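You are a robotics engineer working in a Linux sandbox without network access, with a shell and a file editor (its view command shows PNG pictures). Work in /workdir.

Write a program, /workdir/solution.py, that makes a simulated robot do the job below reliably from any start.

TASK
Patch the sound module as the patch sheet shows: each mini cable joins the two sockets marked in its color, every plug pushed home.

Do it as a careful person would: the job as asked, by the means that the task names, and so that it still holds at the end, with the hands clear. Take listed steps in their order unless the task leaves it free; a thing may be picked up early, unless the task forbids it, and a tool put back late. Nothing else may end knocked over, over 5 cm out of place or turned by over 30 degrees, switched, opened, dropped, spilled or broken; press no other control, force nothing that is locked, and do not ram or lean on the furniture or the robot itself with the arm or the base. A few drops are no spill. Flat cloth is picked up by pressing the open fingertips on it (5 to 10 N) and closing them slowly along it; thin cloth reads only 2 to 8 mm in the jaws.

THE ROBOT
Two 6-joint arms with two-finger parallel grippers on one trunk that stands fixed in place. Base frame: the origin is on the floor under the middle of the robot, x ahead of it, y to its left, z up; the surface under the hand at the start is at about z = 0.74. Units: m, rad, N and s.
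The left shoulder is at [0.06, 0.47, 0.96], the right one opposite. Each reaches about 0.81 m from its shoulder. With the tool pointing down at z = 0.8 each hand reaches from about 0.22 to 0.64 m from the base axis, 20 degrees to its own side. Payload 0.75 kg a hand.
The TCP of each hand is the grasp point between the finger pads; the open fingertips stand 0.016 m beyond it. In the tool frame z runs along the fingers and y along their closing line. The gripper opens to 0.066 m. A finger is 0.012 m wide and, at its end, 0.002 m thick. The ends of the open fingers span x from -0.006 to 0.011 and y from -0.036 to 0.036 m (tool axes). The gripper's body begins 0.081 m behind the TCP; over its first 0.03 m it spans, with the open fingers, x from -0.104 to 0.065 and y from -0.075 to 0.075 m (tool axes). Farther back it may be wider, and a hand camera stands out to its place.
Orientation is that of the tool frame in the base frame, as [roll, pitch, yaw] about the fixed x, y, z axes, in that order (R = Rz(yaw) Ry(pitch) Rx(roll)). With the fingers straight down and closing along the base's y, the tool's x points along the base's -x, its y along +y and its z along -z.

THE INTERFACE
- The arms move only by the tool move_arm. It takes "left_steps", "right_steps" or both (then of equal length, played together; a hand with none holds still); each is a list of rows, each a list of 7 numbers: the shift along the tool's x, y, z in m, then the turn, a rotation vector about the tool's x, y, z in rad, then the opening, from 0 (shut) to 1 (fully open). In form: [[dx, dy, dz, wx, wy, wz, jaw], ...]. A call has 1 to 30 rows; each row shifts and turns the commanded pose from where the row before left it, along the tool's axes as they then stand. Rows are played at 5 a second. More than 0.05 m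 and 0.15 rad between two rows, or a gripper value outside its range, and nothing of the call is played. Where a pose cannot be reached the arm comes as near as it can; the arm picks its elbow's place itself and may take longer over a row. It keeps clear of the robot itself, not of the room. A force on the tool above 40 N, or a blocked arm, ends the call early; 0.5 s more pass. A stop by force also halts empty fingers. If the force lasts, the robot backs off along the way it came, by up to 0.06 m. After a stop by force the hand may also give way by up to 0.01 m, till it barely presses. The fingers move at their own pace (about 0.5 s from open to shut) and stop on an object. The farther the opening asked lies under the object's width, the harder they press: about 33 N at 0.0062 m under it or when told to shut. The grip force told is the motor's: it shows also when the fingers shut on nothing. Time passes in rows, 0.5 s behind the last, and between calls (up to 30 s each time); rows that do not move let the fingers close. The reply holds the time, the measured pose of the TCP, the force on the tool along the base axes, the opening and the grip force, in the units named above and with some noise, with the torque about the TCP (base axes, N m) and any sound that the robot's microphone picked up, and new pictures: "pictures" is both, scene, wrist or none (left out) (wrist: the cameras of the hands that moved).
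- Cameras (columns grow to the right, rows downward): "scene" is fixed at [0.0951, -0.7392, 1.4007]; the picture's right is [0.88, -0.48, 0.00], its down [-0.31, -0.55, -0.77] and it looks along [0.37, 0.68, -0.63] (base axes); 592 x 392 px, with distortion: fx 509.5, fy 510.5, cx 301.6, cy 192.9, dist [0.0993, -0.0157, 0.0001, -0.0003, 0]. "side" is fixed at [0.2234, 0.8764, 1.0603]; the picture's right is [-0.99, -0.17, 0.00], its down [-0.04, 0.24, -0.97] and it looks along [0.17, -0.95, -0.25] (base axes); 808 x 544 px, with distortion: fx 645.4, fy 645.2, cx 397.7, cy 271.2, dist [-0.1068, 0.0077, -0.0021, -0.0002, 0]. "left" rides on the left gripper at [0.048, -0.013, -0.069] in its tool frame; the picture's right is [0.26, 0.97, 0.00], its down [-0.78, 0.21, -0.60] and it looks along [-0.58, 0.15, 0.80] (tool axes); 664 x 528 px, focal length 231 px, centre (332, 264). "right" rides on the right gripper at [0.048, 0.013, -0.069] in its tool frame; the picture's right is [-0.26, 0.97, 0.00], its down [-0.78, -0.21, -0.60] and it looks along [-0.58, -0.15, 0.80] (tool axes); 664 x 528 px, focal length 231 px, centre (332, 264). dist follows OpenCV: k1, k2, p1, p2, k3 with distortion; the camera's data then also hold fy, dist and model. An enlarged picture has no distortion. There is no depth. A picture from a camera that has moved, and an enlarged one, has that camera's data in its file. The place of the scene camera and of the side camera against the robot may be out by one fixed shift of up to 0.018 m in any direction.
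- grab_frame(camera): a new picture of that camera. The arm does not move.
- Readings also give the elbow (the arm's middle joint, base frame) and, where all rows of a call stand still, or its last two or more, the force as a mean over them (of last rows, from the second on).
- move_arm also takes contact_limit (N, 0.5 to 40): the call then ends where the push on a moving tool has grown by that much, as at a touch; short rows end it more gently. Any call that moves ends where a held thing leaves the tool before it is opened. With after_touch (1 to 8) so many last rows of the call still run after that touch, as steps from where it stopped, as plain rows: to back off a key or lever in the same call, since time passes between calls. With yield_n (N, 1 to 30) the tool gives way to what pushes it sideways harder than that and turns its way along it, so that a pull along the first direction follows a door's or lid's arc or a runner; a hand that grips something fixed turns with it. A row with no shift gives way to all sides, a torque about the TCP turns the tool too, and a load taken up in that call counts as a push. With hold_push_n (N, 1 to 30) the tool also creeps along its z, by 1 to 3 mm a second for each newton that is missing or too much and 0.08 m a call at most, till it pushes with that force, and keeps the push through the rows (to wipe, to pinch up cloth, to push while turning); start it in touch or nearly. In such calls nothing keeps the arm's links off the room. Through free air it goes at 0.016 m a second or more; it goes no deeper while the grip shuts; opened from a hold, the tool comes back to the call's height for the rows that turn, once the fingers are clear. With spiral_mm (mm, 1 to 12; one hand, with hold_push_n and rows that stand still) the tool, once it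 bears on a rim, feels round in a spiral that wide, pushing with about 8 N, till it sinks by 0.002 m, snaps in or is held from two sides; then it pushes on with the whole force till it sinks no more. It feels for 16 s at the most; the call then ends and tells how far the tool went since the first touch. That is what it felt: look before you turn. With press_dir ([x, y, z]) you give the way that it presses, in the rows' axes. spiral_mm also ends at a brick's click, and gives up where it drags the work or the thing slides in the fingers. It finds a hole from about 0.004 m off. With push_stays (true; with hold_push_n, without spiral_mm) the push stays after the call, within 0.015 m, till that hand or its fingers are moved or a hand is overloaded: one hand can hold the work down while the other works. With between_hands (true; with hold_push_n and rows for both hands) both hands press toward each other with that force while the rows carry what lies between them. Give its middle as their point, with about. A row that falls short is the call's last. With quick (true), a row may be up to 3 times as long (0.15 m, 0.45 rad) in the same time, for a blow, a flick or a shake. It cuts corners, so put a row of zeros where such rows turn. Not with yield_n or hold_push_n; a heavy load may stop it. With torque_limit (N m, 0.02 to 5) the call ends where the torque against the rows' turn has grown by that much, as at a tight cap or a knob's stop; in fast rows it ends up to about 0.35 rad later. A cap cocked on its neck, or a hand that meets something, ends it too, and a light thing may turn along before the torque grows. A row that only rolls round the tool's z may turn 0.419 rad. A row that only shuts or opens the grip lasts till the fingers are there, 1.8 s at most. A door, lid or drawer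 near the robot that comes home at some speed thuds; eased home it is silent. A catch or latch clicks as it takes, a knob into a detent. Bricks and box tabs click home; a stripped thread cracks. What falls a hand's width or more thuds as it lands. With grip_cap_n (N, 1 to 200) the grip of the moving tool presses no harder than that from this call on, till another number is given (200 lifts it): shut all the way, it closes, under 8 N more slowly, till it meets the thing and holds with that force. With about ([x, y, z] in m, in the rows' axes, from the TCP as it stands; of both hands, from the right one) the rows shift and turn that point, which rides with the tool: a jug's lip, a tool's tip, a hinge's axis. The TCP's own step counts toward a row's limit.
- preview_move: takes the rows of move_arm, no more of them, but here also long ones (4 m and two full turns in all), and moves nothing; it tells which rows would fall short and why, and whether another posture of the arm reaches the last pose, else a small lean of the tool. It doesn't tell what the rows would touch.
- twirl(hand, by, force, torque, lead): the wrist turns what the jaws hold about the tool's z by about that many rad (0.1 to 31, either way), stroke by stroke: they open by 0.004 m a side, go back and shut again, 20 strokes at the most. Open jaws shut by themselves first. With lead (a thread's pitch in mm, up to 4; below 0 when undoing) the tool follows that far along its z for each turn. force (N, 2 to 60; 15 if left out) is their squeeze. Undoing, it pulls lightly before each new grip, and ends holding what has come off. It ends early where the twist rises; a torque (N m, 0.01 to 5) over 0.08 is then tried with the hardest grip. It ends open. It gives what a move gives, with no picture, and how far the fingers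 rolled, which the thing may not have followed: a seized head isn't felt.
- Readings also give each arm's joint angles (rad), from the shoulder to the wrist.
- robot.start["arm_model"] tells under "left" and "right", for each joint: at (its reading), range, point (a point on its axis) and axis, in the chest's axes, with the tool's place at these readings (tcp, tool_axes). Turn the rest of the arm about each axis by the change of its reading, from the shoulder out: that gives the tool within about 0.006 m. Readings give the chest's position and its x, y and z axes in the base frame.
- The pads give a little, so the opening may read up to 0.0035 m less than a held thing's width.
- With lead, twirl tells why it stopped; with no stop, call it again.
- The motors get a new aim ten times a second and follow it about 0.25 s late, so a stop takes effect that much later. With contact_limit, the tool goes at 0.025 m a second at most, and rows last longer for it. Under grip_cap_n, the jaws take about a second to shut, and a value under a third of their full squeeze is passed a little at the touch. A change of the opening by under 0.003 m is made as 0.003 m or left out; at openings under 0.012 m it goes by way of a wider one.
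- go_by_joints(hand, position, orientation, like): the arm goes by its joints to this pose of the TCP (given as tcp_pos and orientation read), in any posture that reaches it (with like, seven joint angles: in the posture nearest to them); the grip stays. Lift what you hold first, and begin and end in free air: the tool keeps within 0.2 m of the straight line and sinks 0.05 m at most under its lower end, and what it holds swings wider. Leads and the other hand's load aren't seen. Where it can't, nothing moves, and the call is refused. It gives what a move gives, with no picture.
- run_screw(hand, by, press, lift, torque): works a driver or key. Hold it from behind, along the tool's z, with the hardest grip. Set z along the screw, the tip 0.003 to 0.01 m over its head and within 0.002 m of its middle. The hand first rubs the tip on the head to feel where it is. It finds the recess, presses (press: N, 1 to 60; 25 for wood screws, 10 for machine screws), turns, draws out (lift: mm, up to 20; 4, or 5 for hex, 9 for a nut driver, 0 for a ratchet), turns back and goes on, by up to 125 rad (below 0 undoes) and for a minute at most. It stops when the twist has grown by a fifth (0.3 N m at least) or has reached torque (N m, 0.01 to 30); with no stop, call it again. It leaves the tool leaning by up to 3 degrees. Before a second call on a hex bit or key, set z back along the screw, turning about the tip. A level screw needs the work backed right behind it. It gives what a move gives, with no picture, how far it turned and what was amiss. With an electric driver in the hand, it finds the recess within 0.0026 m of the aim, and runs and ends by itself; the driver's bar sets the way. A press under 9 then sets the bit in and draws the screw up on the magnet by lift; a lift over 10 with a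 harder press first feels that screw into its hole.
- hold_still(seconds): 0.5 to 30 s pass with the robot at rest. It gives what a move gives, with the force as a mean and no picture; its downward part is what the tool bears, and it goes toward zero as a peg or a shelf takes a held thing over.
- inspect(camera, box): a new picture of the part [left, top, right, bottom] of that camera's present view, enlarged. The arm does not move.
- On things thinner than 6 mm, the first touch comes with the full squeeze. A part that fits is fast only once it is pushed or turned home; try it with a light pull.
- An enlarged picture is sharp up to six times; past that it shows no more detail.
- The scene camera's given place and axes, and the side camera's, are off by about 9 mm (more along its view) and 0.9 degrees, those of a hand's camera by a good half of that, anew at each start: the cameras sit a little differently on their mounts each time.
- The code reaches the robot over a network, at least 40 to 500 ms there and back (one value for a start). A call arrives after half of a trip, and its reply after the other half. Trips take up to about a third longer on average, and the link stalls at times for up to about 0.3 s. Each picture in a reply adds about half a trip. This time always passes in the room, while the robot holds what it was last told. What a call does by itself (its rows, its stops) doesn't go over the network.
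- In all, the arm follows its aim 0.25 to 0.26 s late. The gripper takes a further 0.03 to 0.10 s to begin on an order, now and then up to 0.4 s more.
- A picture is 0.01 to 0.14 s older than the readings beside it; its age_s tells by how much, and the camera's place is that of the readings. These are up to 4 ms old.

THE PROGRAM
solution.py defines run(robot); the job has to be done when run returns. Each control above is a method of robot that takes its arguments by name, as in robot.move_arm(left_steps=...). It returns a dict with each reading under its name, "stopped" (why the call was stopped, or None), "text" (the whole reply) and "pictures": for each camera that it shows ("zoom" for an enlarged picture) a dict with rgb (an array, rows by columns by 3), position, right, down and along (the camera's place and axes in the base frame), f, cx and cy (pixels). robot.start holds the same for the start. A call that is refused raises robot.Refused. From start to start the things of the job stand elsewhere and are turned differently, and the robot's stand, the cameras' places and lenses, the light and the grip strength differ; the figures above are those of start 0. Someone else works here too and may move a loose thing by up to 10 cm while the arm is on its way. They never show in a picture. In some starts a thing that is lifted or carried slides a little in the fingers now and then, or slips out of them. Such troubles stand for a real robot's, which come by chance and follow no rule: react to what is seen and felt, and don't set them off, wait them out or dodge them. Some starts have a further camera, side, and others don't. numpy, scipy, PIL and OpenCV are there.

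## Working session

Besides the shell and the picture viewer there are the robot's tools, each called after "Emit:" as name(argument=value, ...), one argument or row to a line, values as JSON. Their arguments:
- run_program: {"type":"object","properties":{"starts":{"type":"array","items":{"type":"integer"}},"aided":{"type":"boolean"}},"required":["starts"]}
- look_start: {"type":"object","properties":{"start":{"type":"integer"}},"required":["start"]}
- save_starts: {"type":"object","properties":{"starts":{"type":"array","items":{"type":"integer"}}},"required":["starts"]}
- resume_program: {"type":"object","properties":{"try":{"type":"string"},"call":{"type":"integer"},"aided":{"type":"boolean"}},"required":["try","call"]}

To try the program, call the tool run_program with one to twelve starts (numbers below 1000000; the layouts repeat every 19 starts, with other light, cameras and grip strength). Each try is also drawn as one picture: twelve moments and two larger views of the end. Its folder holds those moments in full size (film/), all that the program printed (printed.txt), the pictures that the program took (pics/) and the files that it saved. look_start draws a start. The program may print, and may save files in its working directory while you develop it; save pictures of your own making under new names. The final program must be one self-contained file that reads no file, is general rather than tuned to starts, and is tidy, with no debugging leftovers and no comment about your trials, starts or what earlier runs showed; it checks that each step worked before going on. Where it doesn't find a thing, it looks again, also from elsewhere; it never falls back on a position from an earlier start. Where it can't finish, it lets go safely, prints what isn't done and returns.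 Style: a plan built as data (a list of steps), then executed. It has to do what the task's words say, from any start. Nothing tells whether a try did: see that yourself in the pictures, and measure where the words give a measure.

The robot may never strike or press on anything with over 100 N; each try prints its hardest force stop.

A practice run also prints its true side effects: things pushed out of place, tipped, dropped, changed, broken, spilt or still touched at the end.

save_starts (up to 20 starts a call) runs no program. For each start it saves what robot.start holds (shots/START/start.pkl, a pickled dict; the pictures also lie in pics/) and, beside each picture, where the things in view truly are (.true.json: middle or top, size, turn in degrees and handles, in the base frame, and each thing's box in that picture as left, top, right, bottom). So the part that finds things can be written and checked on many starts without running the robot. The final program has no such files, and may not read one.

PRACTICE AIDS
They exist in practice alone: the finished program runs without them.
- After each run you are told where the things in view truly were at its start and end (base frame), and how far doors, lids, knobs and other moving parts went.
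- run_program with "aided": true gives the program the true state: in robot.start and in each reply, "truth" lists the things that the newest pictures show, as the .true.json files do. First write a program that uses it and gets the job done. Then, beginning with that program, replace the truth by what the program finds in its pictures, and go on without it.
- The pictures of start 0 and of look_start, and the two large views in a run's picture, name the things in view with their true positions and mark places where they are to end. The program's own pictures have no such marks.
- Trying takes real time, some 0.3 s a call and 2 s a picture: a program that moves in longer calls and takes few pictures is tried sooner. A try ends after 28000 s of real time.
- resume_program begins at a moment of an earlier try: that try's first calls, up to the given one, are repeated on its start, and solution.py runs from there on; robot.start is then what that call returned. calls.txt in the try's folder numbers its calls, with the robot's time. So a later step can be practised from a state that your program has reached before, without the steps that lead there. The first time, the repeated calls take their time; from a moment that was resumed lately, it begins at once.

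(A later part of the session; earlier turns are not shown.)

```bash
cd /workdir && cat src/j_socket.py
```

```text
# ---------------------------------------------------------------- plugging in

End = collections.namedtuple("End", "arm socket hold cost")
# The pin's tip hovers over the panel; depths at which it is in the mouth, surely inside, at the spring, and home.
HOVER, IN_MOUTH, INSIDE, AT_SPRING, HOME = 0.009, 0.0008, 0.004, 0.008, 0.0137
OVERLOOK = shift((-0.055, 0, 0.08))
PUSHING_SHOULDER = 1.08  # a shoulder that is lowered farther has too little travel left for a push
# How far beyond the hole to aim, try after try: a picture tells distances least well.
AIMS = np.array([-0.3, -0.3, -1.5, 0.9, -0.3, -2.7, 2.1]) / 1000
# Once the tip has landed, row by row: the further depth that is asked, and a wiggle of the hand's roll.
WIGGLE = np.transpose([np.linspace(0, 0.004, 9), 0.05 * np.sin(np.arange(9) * np.pi / 2)])
# Points of the room that a plug's barrel will take up over its socket, and how many of them make a cable that is in the way.
BARREL_ROOM = np.array([(x, y, z) for x in range(-6, 7) for y in range(-6, 7) for z in range(2, 15) if np.hypot(x, y) < 6.2]) / 1000
IN_THE_WAY = 100


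def stations(seats):
    """Where a hand passes that plugs in: at its seat, over it, and on its way back."""
    return np.array([seats, OVERLOOK @ seats, retracted(seats, 0.03), shift(0.07 * Z) @ retracted(seats, 0.03)])


def bareness(picture, panel, socket):
    """How much of the place of a socket's plug is in plain view and shows neither a plug nor a cable."""
    barrel = carry(panel, PANEL.dot(socket) + BARREL_ROOM / 2 + 0.008 * Z)
    pixels = picture.pixel(carry(inverse(picture.pose), barrel))
    return np.mean(picture.shows(pixels) & picture.clear(pixels) & ~covered(picture, barrel, COLOURS))


class Patching:
    """Puts a cable's pins into their sockets and pushes them home, while the other hand minds the other end."""

    def __init__(self, rig, handling):
        self.rig, self.handling, self.world, self.arms = rig, handling, rig.world, rig.arms
        self.order = ()
        self.looked_over = None  # the sockets that were full when the patch was last looked over
        self.panel_seen = {}  # for each arm, the panel's pose as its camera last saw it
        self.pushes = collections.Counter()  # for each arm and socket, how often that arm has set about pushing the plug home
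        self.doubtful = set()  # the sockets whose plugs were not seen at the last look

    # ---- which hand, which socket

    def seats(self, arm, socket, held, standing=None):
        """Tool poses that have a held plug home in a socket, and their costs; other plugs are standing in some sockets."""
        headings = np.arange(-110, 111, 5) * DEG
        poses = upright(held, self.world.socket(socket), PIN, headings)
        joints, margins = arm.solve(stations(poses))
        standing = set(self.world.entered if standing is None else standing) - {socket}
        gaps = self.world.gaps(arm, joints, 0.02, self.world.boxes(standing)).min(0)
        # A push is commanded well below the seat, and the robot refuses commands near its own body.
        gaps = np.c_[gaps, self.world.gaps(arm, arm.solve(shift(-0.06 * Z) @ poses)[0], 0.02, BODY)]
        sights = np.linspace((poses @ arm.mount)[:, :2, 3], self.world.socket(socket)[:2], 20)
        hidden = sum((1 - length(sights - self.world.socket(other)[:2]).min(0) / 0.018).clip(0) for other in standing)
        return poses, (2 * crowding(gaps, 0.025).sum(1) + 3 * cramp((margins.min(0) + 0.05) / 1.75) + 4 * hidden
                       + 25 * (joints[0, :, 1] - PUSHING_SHOULDER).clip(0) + 0.5 * (headings - joints[0, :, 0]) ** 2 + 0.3 * headings ** 2)

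    def end(self, arm, socket, standing=None):
        """A cable's end for one hand and one socket, with the best hold and that hold's cost."""
        return min((End(arm, socket, hold, self.seats(arm, socket, hold.plug(), standing)[1].min()) for hold in INSERTS),
                   key=lambda end: end.cost + 6 * end.hold.angle)

    def share_out(self, sockets, standing=None):
        """A cable's two ends: the left socket goes to the left hand."""
        return [self.end(arm, socket, standing) for arm, socket in zip(self.arms, sorted(sockets, key=lambda socket: socket[::-1]))]

    def open_ends(self, colour):
        """The ends of a cable that are not yet home. A last one stays with the hand that holds it, or goes to the handier one."""
        ends = [end for end in self.share_out(self.world.wiring[colour]) if end.socket not in self.world.seated]
        if len(ends) != 1:
            return ends
        holders = [arm for arm in self.rig.holders() if arm.grip.colour == colour]
        return [min((self.end(arm, ends[0].socket) for arm in holders or self.arms),
                    key=lambda end: end.cost + 3 * self.pushes[end.arm, end.socket])]

    def choose_order(self):
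        """Sort the cables from left to right and from the back, unless another order leaves the hands much more room."""
        wiring = self.world.wiring
        plain = sorted(wiring, key=lambda colour: max((column, -row) for row, column in wiring[colour]))

        @functools.cache
        def cost(colour, earlier):
            ends = self.share_out(wiring[colour], [socket for other in earlier for socket in wiring[other]])
            return sum(end.cost ** 2 for end in ends) + 4 * (colour != plain[len(earlier)])

        self.order = min(itertools.permutations(plain),
                         key=lambda order: sum(cost(colour, frozenset(order[:k])) for k, colour in enumerate(order)))
        print('   order', self.order)  # DEV

    def ready(self, end):
        """Whether a hand holds its plug so that it can put it into its socket; less will do once the other plug is home."""
        arm, grip = end.arm, end.arm.grip
        if not grip:
            return False
        leeway = LEEWAY if self.world.seated.intersection(self.world.wiring[grip.colour]) else 1
        cost = self.seats(arm, end.socket, grip.plug @ shift((PIN - AT_SPRING) * Z))[1].min()
        return grip.misfit(arm.side) < leeway and cost < leeway * (end.cost + 8)

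    def take_ends(self, colour):
        """Pass the held cable between the hands till both are ready."""
        for _ in range(4):
            if all(map(self.ready, self.open_ends(colour))):
                self.handling.spread()
                for arm in self.arms:
                    self.handling.see_grip(arm)
            unready = [end for end in self.open_ends(colour) if not self.ready(end)]
            if not unready:
                return
            end = min(unready, key=lambda end: (bool(end.arm.grip), end.arm.pose[2, 3]))
            self.handling.take_hanging(end.arm, end.hold)
        raise Trouble("the plugs sit badly in the hands")

    def pick_last(self, colour):
        """Pick up the loose plug of a cable whose other plug is home."""
        (end,) = self.open_ends(colour)
        self.handling.pick(colour, lambda arm: min(self.end(arm, end.socket).cost, 8))
        if not self.ready(*self.open_ends(colour)):
            raise Trouble(f"the last {colour} plug sits badly in the hand")

    # ---- over the socket

    def seat_costs(self, end, standing=None):
        """Poses in which an end is nearly home as its hand holds it, or is to hold it, and their costs."""
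        arm, (poses, costs) = end.arm, self.seats(end.arm, end.socket, end.hold.plug(), standing)
        if not arm.grip:
            return poses, costs
        held = arm.grip.plug @ shift(max(0, PIN + 0.002 - clearance(arm.grip.plug, arm.side)) * Z)
        poses, held_costs = self.seats(arm, end.socket, held, standing)
        return poses, held_costs + (0 if arm.grip.firm(arm.side) else costs.clip(0, 20) / 2)

    def leaning(self, arm, socket, offsets, costs, further):
        """Joints that hold a plug at an offset from a socket, leaning away from the robot, so that the slack falls there."""
        which, headings, leans = combinations(np.arange(len(offsets)), np.arange(-90, 91, 15) * DEG, np.array([35, 25, 15, 0]) * DEG)
        turns = rotation(arm.side * level(offsets[which]) * leans[:, None])
        poses = frame(turns, self.world.socket(socket) + offsets[which]) @ upright(arm.grip.plug, np.zeros(3), PLUG_MIDDLE, headings)
        costs = costs[which] - 3 * leans + (headings + arm.side * 40 * DEG) ** 2
        return self.rig.cheapest(arm, poses, costs, "its place over the module", further=further)

    def waiting(self, arm, end, postures):
        """Joints that keep the cable's other end beside a hand that passes through these postures to plug its end in."""
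        bearings, rises = combinations(np.arange(60, 121, 15) * DEG, np.array([0.1, 0.125, 0.15]))
        offsets = about(Z, arm.side * bearings)[..., 0] * np.sqrt((CABLE_REACH - 0.015) ** 2 - rises[:, None] ** 2) + np.outer(rises + 0.02, Z)
        return self.leaning(arm, end.socket, offsets, abs(bearings - 85 * DEG) + 10 * rises,
                            lambda joints: 8 * crowding(gap_between((arm, end.arm), (joints, postures[:, None])).min(0), 0.06))

    def hover(self, end, sibling):
        """Bring a hand over its socket and find the panel; sibling is the socket for the cable's other end."""
        arm, other = end.arm, self.rig.other(end.arm)
        poses, costs = self.seat_costs(end)
        if costs.min() == np.inf:
            raise Trouble(f"the {arm.name} hand cannot reach its socket")
        postures = arm.solve(stations(poses[(costs + self.rig.whim * self.rig.chance.normal(size=len(costs))).argmin()]))[0]
        print('   hover', costs.min().round(2), postures[0].round(2))  # DEV
        arm.jaw = 0 if arm.grip else NARROW / FULL_OPENING
        goals = {arm: postures[1], other: self.waiting(other, end, postures) if other.grip else other.home}
        if arm.grip and sibling in self.world.seated:
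            offset = self.world.socket(end.socket) - self.world.socket(sibling) + 0.095 * Z
            over = self.leaning(arm, sibling, offset[None], np.zeros(1), lambda joints: abs(joints - postures[1]).max(1))
            self.rig.route({arm: over, other: goals.pop(other)})
        self.rig.route(goals)
        self.see_panel(arm, end.socket)

    def find_panel(self, picture, spread):
        """The panel's pose in the camera, or None; the plugs that are home help to tell the columns apart."""
        marks = [(PANEL.dot(seated) + 0.014 * Z, self.world.entered[seated]) for seated in self.world.seated]
        guesses = frame(about(X, np.array([0, 4, -4]) * DEG)) @ inverse(picture.pose) @ self.world.panel
        sightings = (PANEL.find(picture, guess, spread, marks) for guess in guesses)
        return next((seen for seen in sightings if seen is not None), None)

    def see_panel(self, arm, socket):
        """Find the panel afresh in a wide picture, if need be from farther back; notices when the module has been moved."""
        for spread in (0.05, 0.15):
            picture = self.rig.look(arm, self.world.socket(socket) + 0.02 * Z, 0.3 + spread)
            seen = self.find_panel(picture, spread)
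            if seen is not None:
                self.panel_seen[arm] = picture.pose @ seen
                print('   panel', ((self.panel_seen[arm] - self.world.panel)[:3, 3] * 1e3).round(1), PANEL.last[1], round(PANEL.last[2], 2))  # DEV
                if length(carry(self.panel_seen[arm], PANEL.dot(socket)) - self.world.socket(socket)) < 0.04:
                    return
                self.world.place_panel([levelled(picture.pose, seen)])
                raise Trouble("the module has moved")
            print('   panel not seen')  # DEV
            self.rig.withdraw(arm, 0.05)
        raise Trouble("the panel was not seen")

    def at_socket(self, arm, socket):
        """The tool's pose relative to a socket, as the panel was last seen."""
        return inverse(self.panel_seen[arm] @ shift(PANEL.dot(socket))) @ arm.pose

    def see_socket(self, arm, socket, held):
        """A close picture of a socket and of a plug that is held so; the panel is found in it afresh."""
        dot, expected = PANEL.dot(socket), carry(self.panel_seen[arm], PANEL.dot(socket))
        for size, spread in ((0.14, 0.015), (0.3, 0.02)):
            picture = self.rig.look(arm, (expected + carry(arm.pose, on_axis(held, 0.005))) / 2, size)
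            seen = PANEL.find(picture, inverse(picture.pose) @ self.panel_seen[arm], spread)
            if seen is not None and length(carry(picture.pose @ seen, dot) - expected) < PANEL.pitch.min() / 2:
                self.panel_seen[arm] = picture.pose @ seen
                return picture
            print('   lost', seen is not None and (carry(picture.pose @ seen, dot) - expected).round(3), PANEL.last[1:])  # DEV
        raise Trouble("the panel was lost from sight")

    def pin(self, arm, socket):
        """The held plug's frame relative to its socket, as both were last seen."""
        return self.at_socket(arm, socket) @ arm.grip.plug

    def see_pin(self, arm, socket):
        """Measure the socket and the grip anew while the pin's tip is in the open; gives the picture."""
        picture = self.see_socket(arm, socket, arm.grip.plug)
        if not fit_grip(arm, picture):
            fit_grip(arm, self.handling.look_at_grip(arm))
        p = self.pin(arm, socket); print('   pin', (p[:3, 3] * 1e3).round(1), np.degrees(p[:2, 2]).round(1), PANEL.last[1], round(PANEL.last[2], 2), arm.force, len(arm.grip.ranges))  # DEV
        return picture

    def see_standing(self, arm, socket, colour, held, expected):
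        """How deep the plug that should stand in a socket is in it, by the line of sight to its rim.

        It is 0 if the socket shows no plug, and as expected if cables hide the plug's outline.
        """
        picture = self.see_socket(arm, socket, held)
        camera = self.at_socket(arm, socket) @ arm.mount
        ranges = np.array([0.002 * X, 0.002 * Y, 0.008 * Z, 0.15 * X, 0.15 * Y]) @ camera[:3, :3]
        plug, merit = fit_plug(picture, picture.likeness(colour), inverse(camera) @ plug_frame(np.zeros(3), -Z, AT_SPRING), ranges, False)
        plug, eye = camera @ plug, camera[:3, 3]
        sight = near_rim(plug, eye) - eye
        depth = PIN - eye[2] - sight[2] * (length(eye[:2]) - BARREL_RADIUS) / length(sight[:2])
        print('   standing', round(merit, 2), (plug[:3, 3] * 1e3).round(1), np.degrees(plug[:2, 2]).round(1), 'rim', round(depth * 1e3, 1), 'held', ((self.at_socket(arm, socket) @ held)[:3, 3] * 1e3).round(1), arm.force)  # DEV
        if merit > 0.65 and length(on_axis(plug, PIN)[:2]) < 0.006 and length(plug[:2, 2]) < 20 * DEG:
            return depth
        print('   unsure', bareness(picture, self.panel_seen[arm], socket).round(2), expected)  # DEV
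        return expected if bareness(picture, self.panel_seen[arm], socket) < 0.6 else 0

    def bring(self, arm, socket, held, height):
        """Move the hand so that a plug which is held so stands square, with its tip at a height over the socket."""
        plug, way = arm.pose @ held, height * Z - (self.at_socket(arm, socket) @ held)[:3, 3]
        turn = frame(aligning(plug[:3, 2], -self.panel_seen[arm][:3, 2]), plug[:3, 3] + self.world.panel[:3, :3] @ way)
        self.rig.straight(arm, turn @ shift(-plug[:3, 3]) @ arm.pose, pace=0.4)
        self.panel_seen[arm] = shift((self.world.panel - self.panel_seen[arm])[:3, :3] @ way) @ self.panel_seen[arm]

    def line_up(self, arm, socket):
        """By sight, bring the pin's tip a little over the socket with the plug square to the panel.

        Gives those points of the barrel's room at which the first two pictures show one and the same cable.
        """
        colours, crossings = sorted(set(self.world.entered.values())), []
        for height in (0.03, HOVER, HOVER, HOVER):
            self.bring(arm, socket, arm.grip.plug, height)
            picture, room = self.see_pin(arm, socket), carry(self.panel_seen[arm], PANEL.dot(socket) + BARREL_ROOM)
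            crossings.append(np.reshape([covered(picture, room, [colour]) for colour in colours], (-1, len(room))) > 0)
            if arm.grip.misfit(arm.side) > LEEWAY:
                self.handling.see_grip(arm)
            if arm.grip.misfit(arm.side) > LEEWAY:
                raise Trouble(f"the {arm.grip.colour} plug has shifted in the {arm.name} hand")
            pin = self.pin(arm, socket)
            if len(crossings) > 1 and length(pin[:3, 3] - HOVER * Z) < 0.005 and length(pin[:2, 2]) < 2.5 * DEG:
                break
        print('   crossing', (crossings[0] & crossings[1]).any(0).sum())  # DEV
        return BARREL_ROOM[(crossings[0] & crossings[1]).any(0)]

    def clear_mouth(self, arm, socket):
        """Line up over the socket. A loop of cable that would get pinched under the plug is swept aside with the pin."""
        for height in (0.004, 0.0025):
            crossing = self.line_up(arm, socket)
            if len(crossing) < IN_THE_WAY / (6 if any(self.pushes[hand, socket] for hand in self.arms) else 1):
                return
            # The points fill a plane of sight; the cable is pushed square to that, on the side where it meets the panel.
            normal = np.linalg.eigh(np.cov(crossing.T))[1][:, 0]
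            way = level(normal) * np.copysign(1, normal @ (crossing.mean(0) - 0.002 * Z))
            print('   sweep', (crossing.mean(0) * 1e3).round(1), way.round(2), level((self.at_socket(arm, socket) @ arm.mount)[:3, 3]).round(2))  # DEV
            tips = np.outer((-0.008, -0.008, 0.008, 0.025, 0.025, 0.025), way) + np.outer((HOVER, height, height, height, height, 0.02), Z)
            poses = shift((tips - self.pin(arm, socket)[:3, 3]) @ self.world.panel[:3, :3].T) @ arm.pose
            self.rig.press(arm, np.repeat(poses, 2, 0), np.zeros(2 * len(poses)))
            self.see_pin(arm, socket)
        self.line_up(arm, socket)

    # ---- into the socket

    def steering(self, arm):
        """Joint turns that move the pin's tip.

        First for a metre along each of the panel's axes, by the shoulder and the wrist; then for a metre down by
        the shoulder alone, and how far that takes the tip aside. The other joints rest, and so add no play.
        """
        tip, rear = ((arm.slopes(point) @ self.world.panel[:3, :3]).T for point in on_axis(arm.grip.plug, np.array([0, 0.003])))
        down = SHOULDER / -tip[2, 1]
        return np.linalg.pinv(np.vstack([tip * (SHOULDER + WRIST), (rear - tip) * WRIST]))[:, :3], down, tip @ down + Z

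    def peck(self, arm, socket, aim, further):
        """Aim the tip with the wrist, land it with the shoulder alone, further down than seems needed, and wiggle it in."""
        for left in range(6, -1, -1):
            way = aim - self.pin(arm, socket)[:3, 3]
            steer, down, drift = self.steering(arm)
            turns = steer @ way
            height, miss = min(-way[2], turns[1] / down[1]), length((way + drift * way[2])[:2])
            print('      aim', ((way + drift * way[2])[:2] * 1e3).round(1), round(height * 1e3, 1), (turns * 1e3).round(1), arm.looseness[1].round(2))  # DEV
            if not left or (miss < 0.0008 and height > 0.0035):
                break
            if height > 0.0035:
                self.rig.nudge(arm, np.outer((0.5, 1), turns * WRIST))
            else:  # up, and a little down again to take up the shoulder's play
                self.rig.nudge(arm, np.outer(height - HOVER - np.array([0.002, 0.002, 0]), down))
            self.see_pin(arm, socket)
        landing = down * (further - way[2])
        self.rig.nudge(arm, np.vstack([0.6 * landing, landing + WIGGLE @ (steer @ -Z, np.eye(6)[5])]), free=False)

    def drive(self, arm, socket, depth, force):
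        """Push the pin toward a depth in its socket, with the fingers centred over that."""
        pin = self.pin(arm, socket)
        way = np.r_[-0.7 * on_axis(pin, 0.03)[:2].clip(-0.004, 0.004), min(0, -depth - pin[2, 3])]
        poses = shift(np.outer((0.4, 0.8, 1, 1, 1, 1, 1), self.world.panel[:3, :3] @ way)) @ arm.pose
        self.rig.press(arm, poses, force * np.array([0.25, 0.6, 1, 1, 1, 0.5, 0]))
        print('   drive', force, self.rig.snapped, (way * 1e3).round(1), arm.force)  # DEV

    def enter(self, end):
        """Get the pin into its socket, as far as it goes freely. Once it is hidden, the grip that was seen before counts."""
        arm, socket, grip = end.arm, end.socket, end.arm.grip
        error, further, grip.landed, self.rig.snapped = np.zeros(3), 0.0015, False, False
        self.clear_mouth(arm, socket)
        for beyond in AIMS:
            sight = self.at_socket(arm, socket)[:3, :3] @ (grip.plug - arm.mount)[:3, 3]
            print('    try', beyond * 1e3, (error * 1e3).round(1), round(further * 1e3, 1))  # DEV
            self.peck(arm, socket, beyond * level(sight) + error, further)
            grip.landed = True
            depth, pin = self.see_standing(arm, socket, grip.colour, grip.plug, INSIDE), self.pin(arm, socket)
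            if pin[2, 3] > -IN_MOUTH:
                # The tip rests on the panel, so its seen height shows how far its distance is misjudged; or it fell short.
                error = 0.7 * min(pin[2, 3], IN_MOUTH) * sight / sight[2]
                further = np.clip(further + pin[2, 3] - IN_MOUTH, 0.0015, 0.0075)
            elif length(pin[:2, 3]) < 0.0035 and (pin[2, 3] > -1.1 * INSIDE or length(on_axis(pin, 0.03)[:2]) > 0.0015):
                self.drive(arm, socket, AT_SPRING, 5)
                depth, pin = self.see_standing(arm, socket, grip.colour, grip.plug, INSIDE), self.pin(arm, socket)
            if self.rig.snapped or (pin[2, 3] < -INSIDE and length(pin[:2, 3]) < 0.0045 and depth > INSIDE / 2):
                self.world.entered[socket], grip.socket = grip.colour, socket
                self.world.panel[:2, 3] += (carry(arm.pose, grip.plug[:3, 3]) - self.world.socket(socket))[:2] / 2
                return
            if length(pin[:2, 2]) > 5 * DEG or length(pin[:2, 3]) > 0.009 or pin[2, 3] < -INSIDE / 2:
                self.rig.straight(arm, shift(0.012 * Z) @ arm.pose, pace=0.3)
                self.line_up(arm, socket)
        grip.failures += 1
        grip.forget_sightings()
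        raise Trouble(f"the {grip.colour} plug did not find its socket")

    def take_standing(self, end):
        """Grip a plug that stands in its socket; tells how deep it is. One that is missed twice running has fallen out."""
        arm, socket, held = end.arm, end.socket, end.hold.plug()
        colour, short = self.world.entered[socket], shift(0.022 * Z) @ held
        self.bring(arm, socket, short, -AT_SPRING)
        depth = self.see_standing(arm, socket, colour, short, AT_SPRING)
        if depth <= 0:
            if socket in self.doubtful:
                self.world.forget(socket)
            self.doubtful ^= {socket}
            raise Trouble(f"the {colour} plug is not seen in its socket")
        self.doubtful.discard(socket)
        for _ in range(4):
            self.bring(arm, socket, held, -depth)
            self.see_socket(arm, socket, held)
            plug = inverse(self.at_socket(arm, socket)) @ plug_frame(np.zeros(3), -Z, depth)
            print('   regrip', ((on_axis(plug, 0.03) - on_axis(held, 0.03)) * 1e3).round(1))  # DEV
            if length(on_axis(plug, 0.03) - on_axis(held, 0.03)) < 0.0025:
                break
        self.handling.shut(arm, colour, end.hold)
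        arm.grip.plug, arm.grip.socket = plug, socket
        return depth

    def held_depth(self, arm, least=INSIDE / 2):
        """How deep the held plug is in its socket. With less than the least it is lifted out, if it comes freely."""
        grip, socket, low = arm.grip, arm.grip.socket, arm.pose[2, 3]
        depth = self.see_standing(arm, socket, grip.colour, grip.plug, min(-self.pin(arm, socket)[2, 3], HOME - 0.002))
        if depth >= least:
            return depth
        self.rig.straight(arm, shift(0.018 * Z) @ arm.pose, pace=0.3)
        print('   lifted', round((arm.pose[2, 3] - low) * 1e3, 1))  # DEV
        if arm.pose[2, 3] < low + 0.007:
            self.rig.set_jaw(arm, 0)
            return AT_SPRING
        grip.socket = None
        self.world.forget(socket)
        raise Trouble(f"the {grip.colour} plug is not in its socket")

    def leave_standing(self, arm):
        """Let go of an entered plug, once it is deep enough to stand by itself."""
        depth = -self.pin(arm, arm.grip.socket)[2, 3]
        for force, least in ((5, 0), (9, 0.85 * INSIDE)):
            if depth < 1.5 * INSIDE:
                self.drive(arm, arm.grip.socket, AT_SPRING, force)
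                depth = self.held_depth(arm, least)
        self.handling.let_go(arm)

    def pull_out(self, arm):
        """Tug the held plug straight up till it is out, and relax after each tug."""
        for force in (24, 24, 27, 27):
            poses = shift(np.outer(np.linspace(0.002, 0.008, 6), Z)) @ arm.pose
            self.rig.press(arm, poses, -force * np.array([0.3, 0.6, 0.8, 1, 1, 1]))
            self.rig.set_jaw(arm, 0)
            print('   pulled', arm.force)  # DEV
            self.held_depth(arm, 1.5 * INSIDE)
        self.handling.let_go(arm)

    def snaps_in(self, end):
        """Push the entered plug harder and harder, gripping it anew between the pushes; tells whether it is home.

        It is so once it is heard to snap in, or is seen fully down both in the grip and standing free.
        """
        arm, depth = end.arm, 0
        for force in (30, 34, 37, None):
            if not arm.grip and min(depth, self.take_standing(end)) > HOME:
                return True
            if force and not self.rig.snapped:
                self.drive(arm, end.socket, PIN, force)
            if self.rig.snapped or not force:
                return self.rig.snapped
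            depth = self.held_depth(arm)
            if depth > 1.5 * INSIDE:
                self.handling.let_go(arm)

    def push_home(self, end):
        """Push the entered plug home and let go of it. One that keeps jamming has a cable under it, and is pulled out."""
        arm, socket = end.arm, end.socket
        colour = self.world.entered[socket]
        self.pushes[arm, socket] += 1
        if arm.grip and not arm.grip.firm(arm.side):
            self.leave_standing(arm)
        if not self.snaps_in(end):
            self.pull_out(arm)
            raise Trouble(f"the {colour} plug is jammed")
        self.world.seated.add(socket)
        self.rig.snapped = False
        self.see_standing(arm, socket, colour, arm.grip.plug, PIN)  # DEV
        self.handling.let_go(arm)
        self.rig.withdraw(arm, 0.03)
        self.rig.straight(arm, shift(0.07 * Z) @ arm.pose)

    def plug_in(self, colour):
        """Plug in one more end of a cable: one that is under way, or else the more awkward one."""
        sockets = self.world.wiring[colour]

        def urgency(end):
            misfit = end.arm.grip.misfit(end.arm.side) if end.arm.grip else 0
            return end.socket in self.world.entered, self.seat_costs(end, [*self.world.entered, *sockets])[1].min() + 4 * misfit

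        end = max(self.open_ends(colour), key=urgency)
        if not (end.arm.grip and end.arm.grip.socket):
            self.hover(end, sockets[1 - sockets.index(end.socket)])
        if end.socket not in self.world.entered:
            self.enter(end)
        self.push_home(end)

    def look_over(self):
        """Look at the patch with both hands: a socket that both see bare has lost its plug again."""
        self.rig.route({arm: arm.home for arm in self.arms})
        bare = set(self.world.seated)
        for arm in self.arms:
            picture = self.rig.look(arm, self.world.panel[:3, 3], 0.36)
            seen = self.find_panel(picture, 0.05)
            print('   over', seen is not None and [float(bareness(picture, picture.pose @ seen, s).round(2)) for s in sorted(self.world.seated)], PANEL.last[1:])  # DEV
            bare = {socket for socket in bare if seen is not None and bareness(picture, picture.pose @ seen, socket) > 0.9}
        for socket in bare:
            self.world.forget(socket)
        self.looked_over = set(self.world.seated)
```

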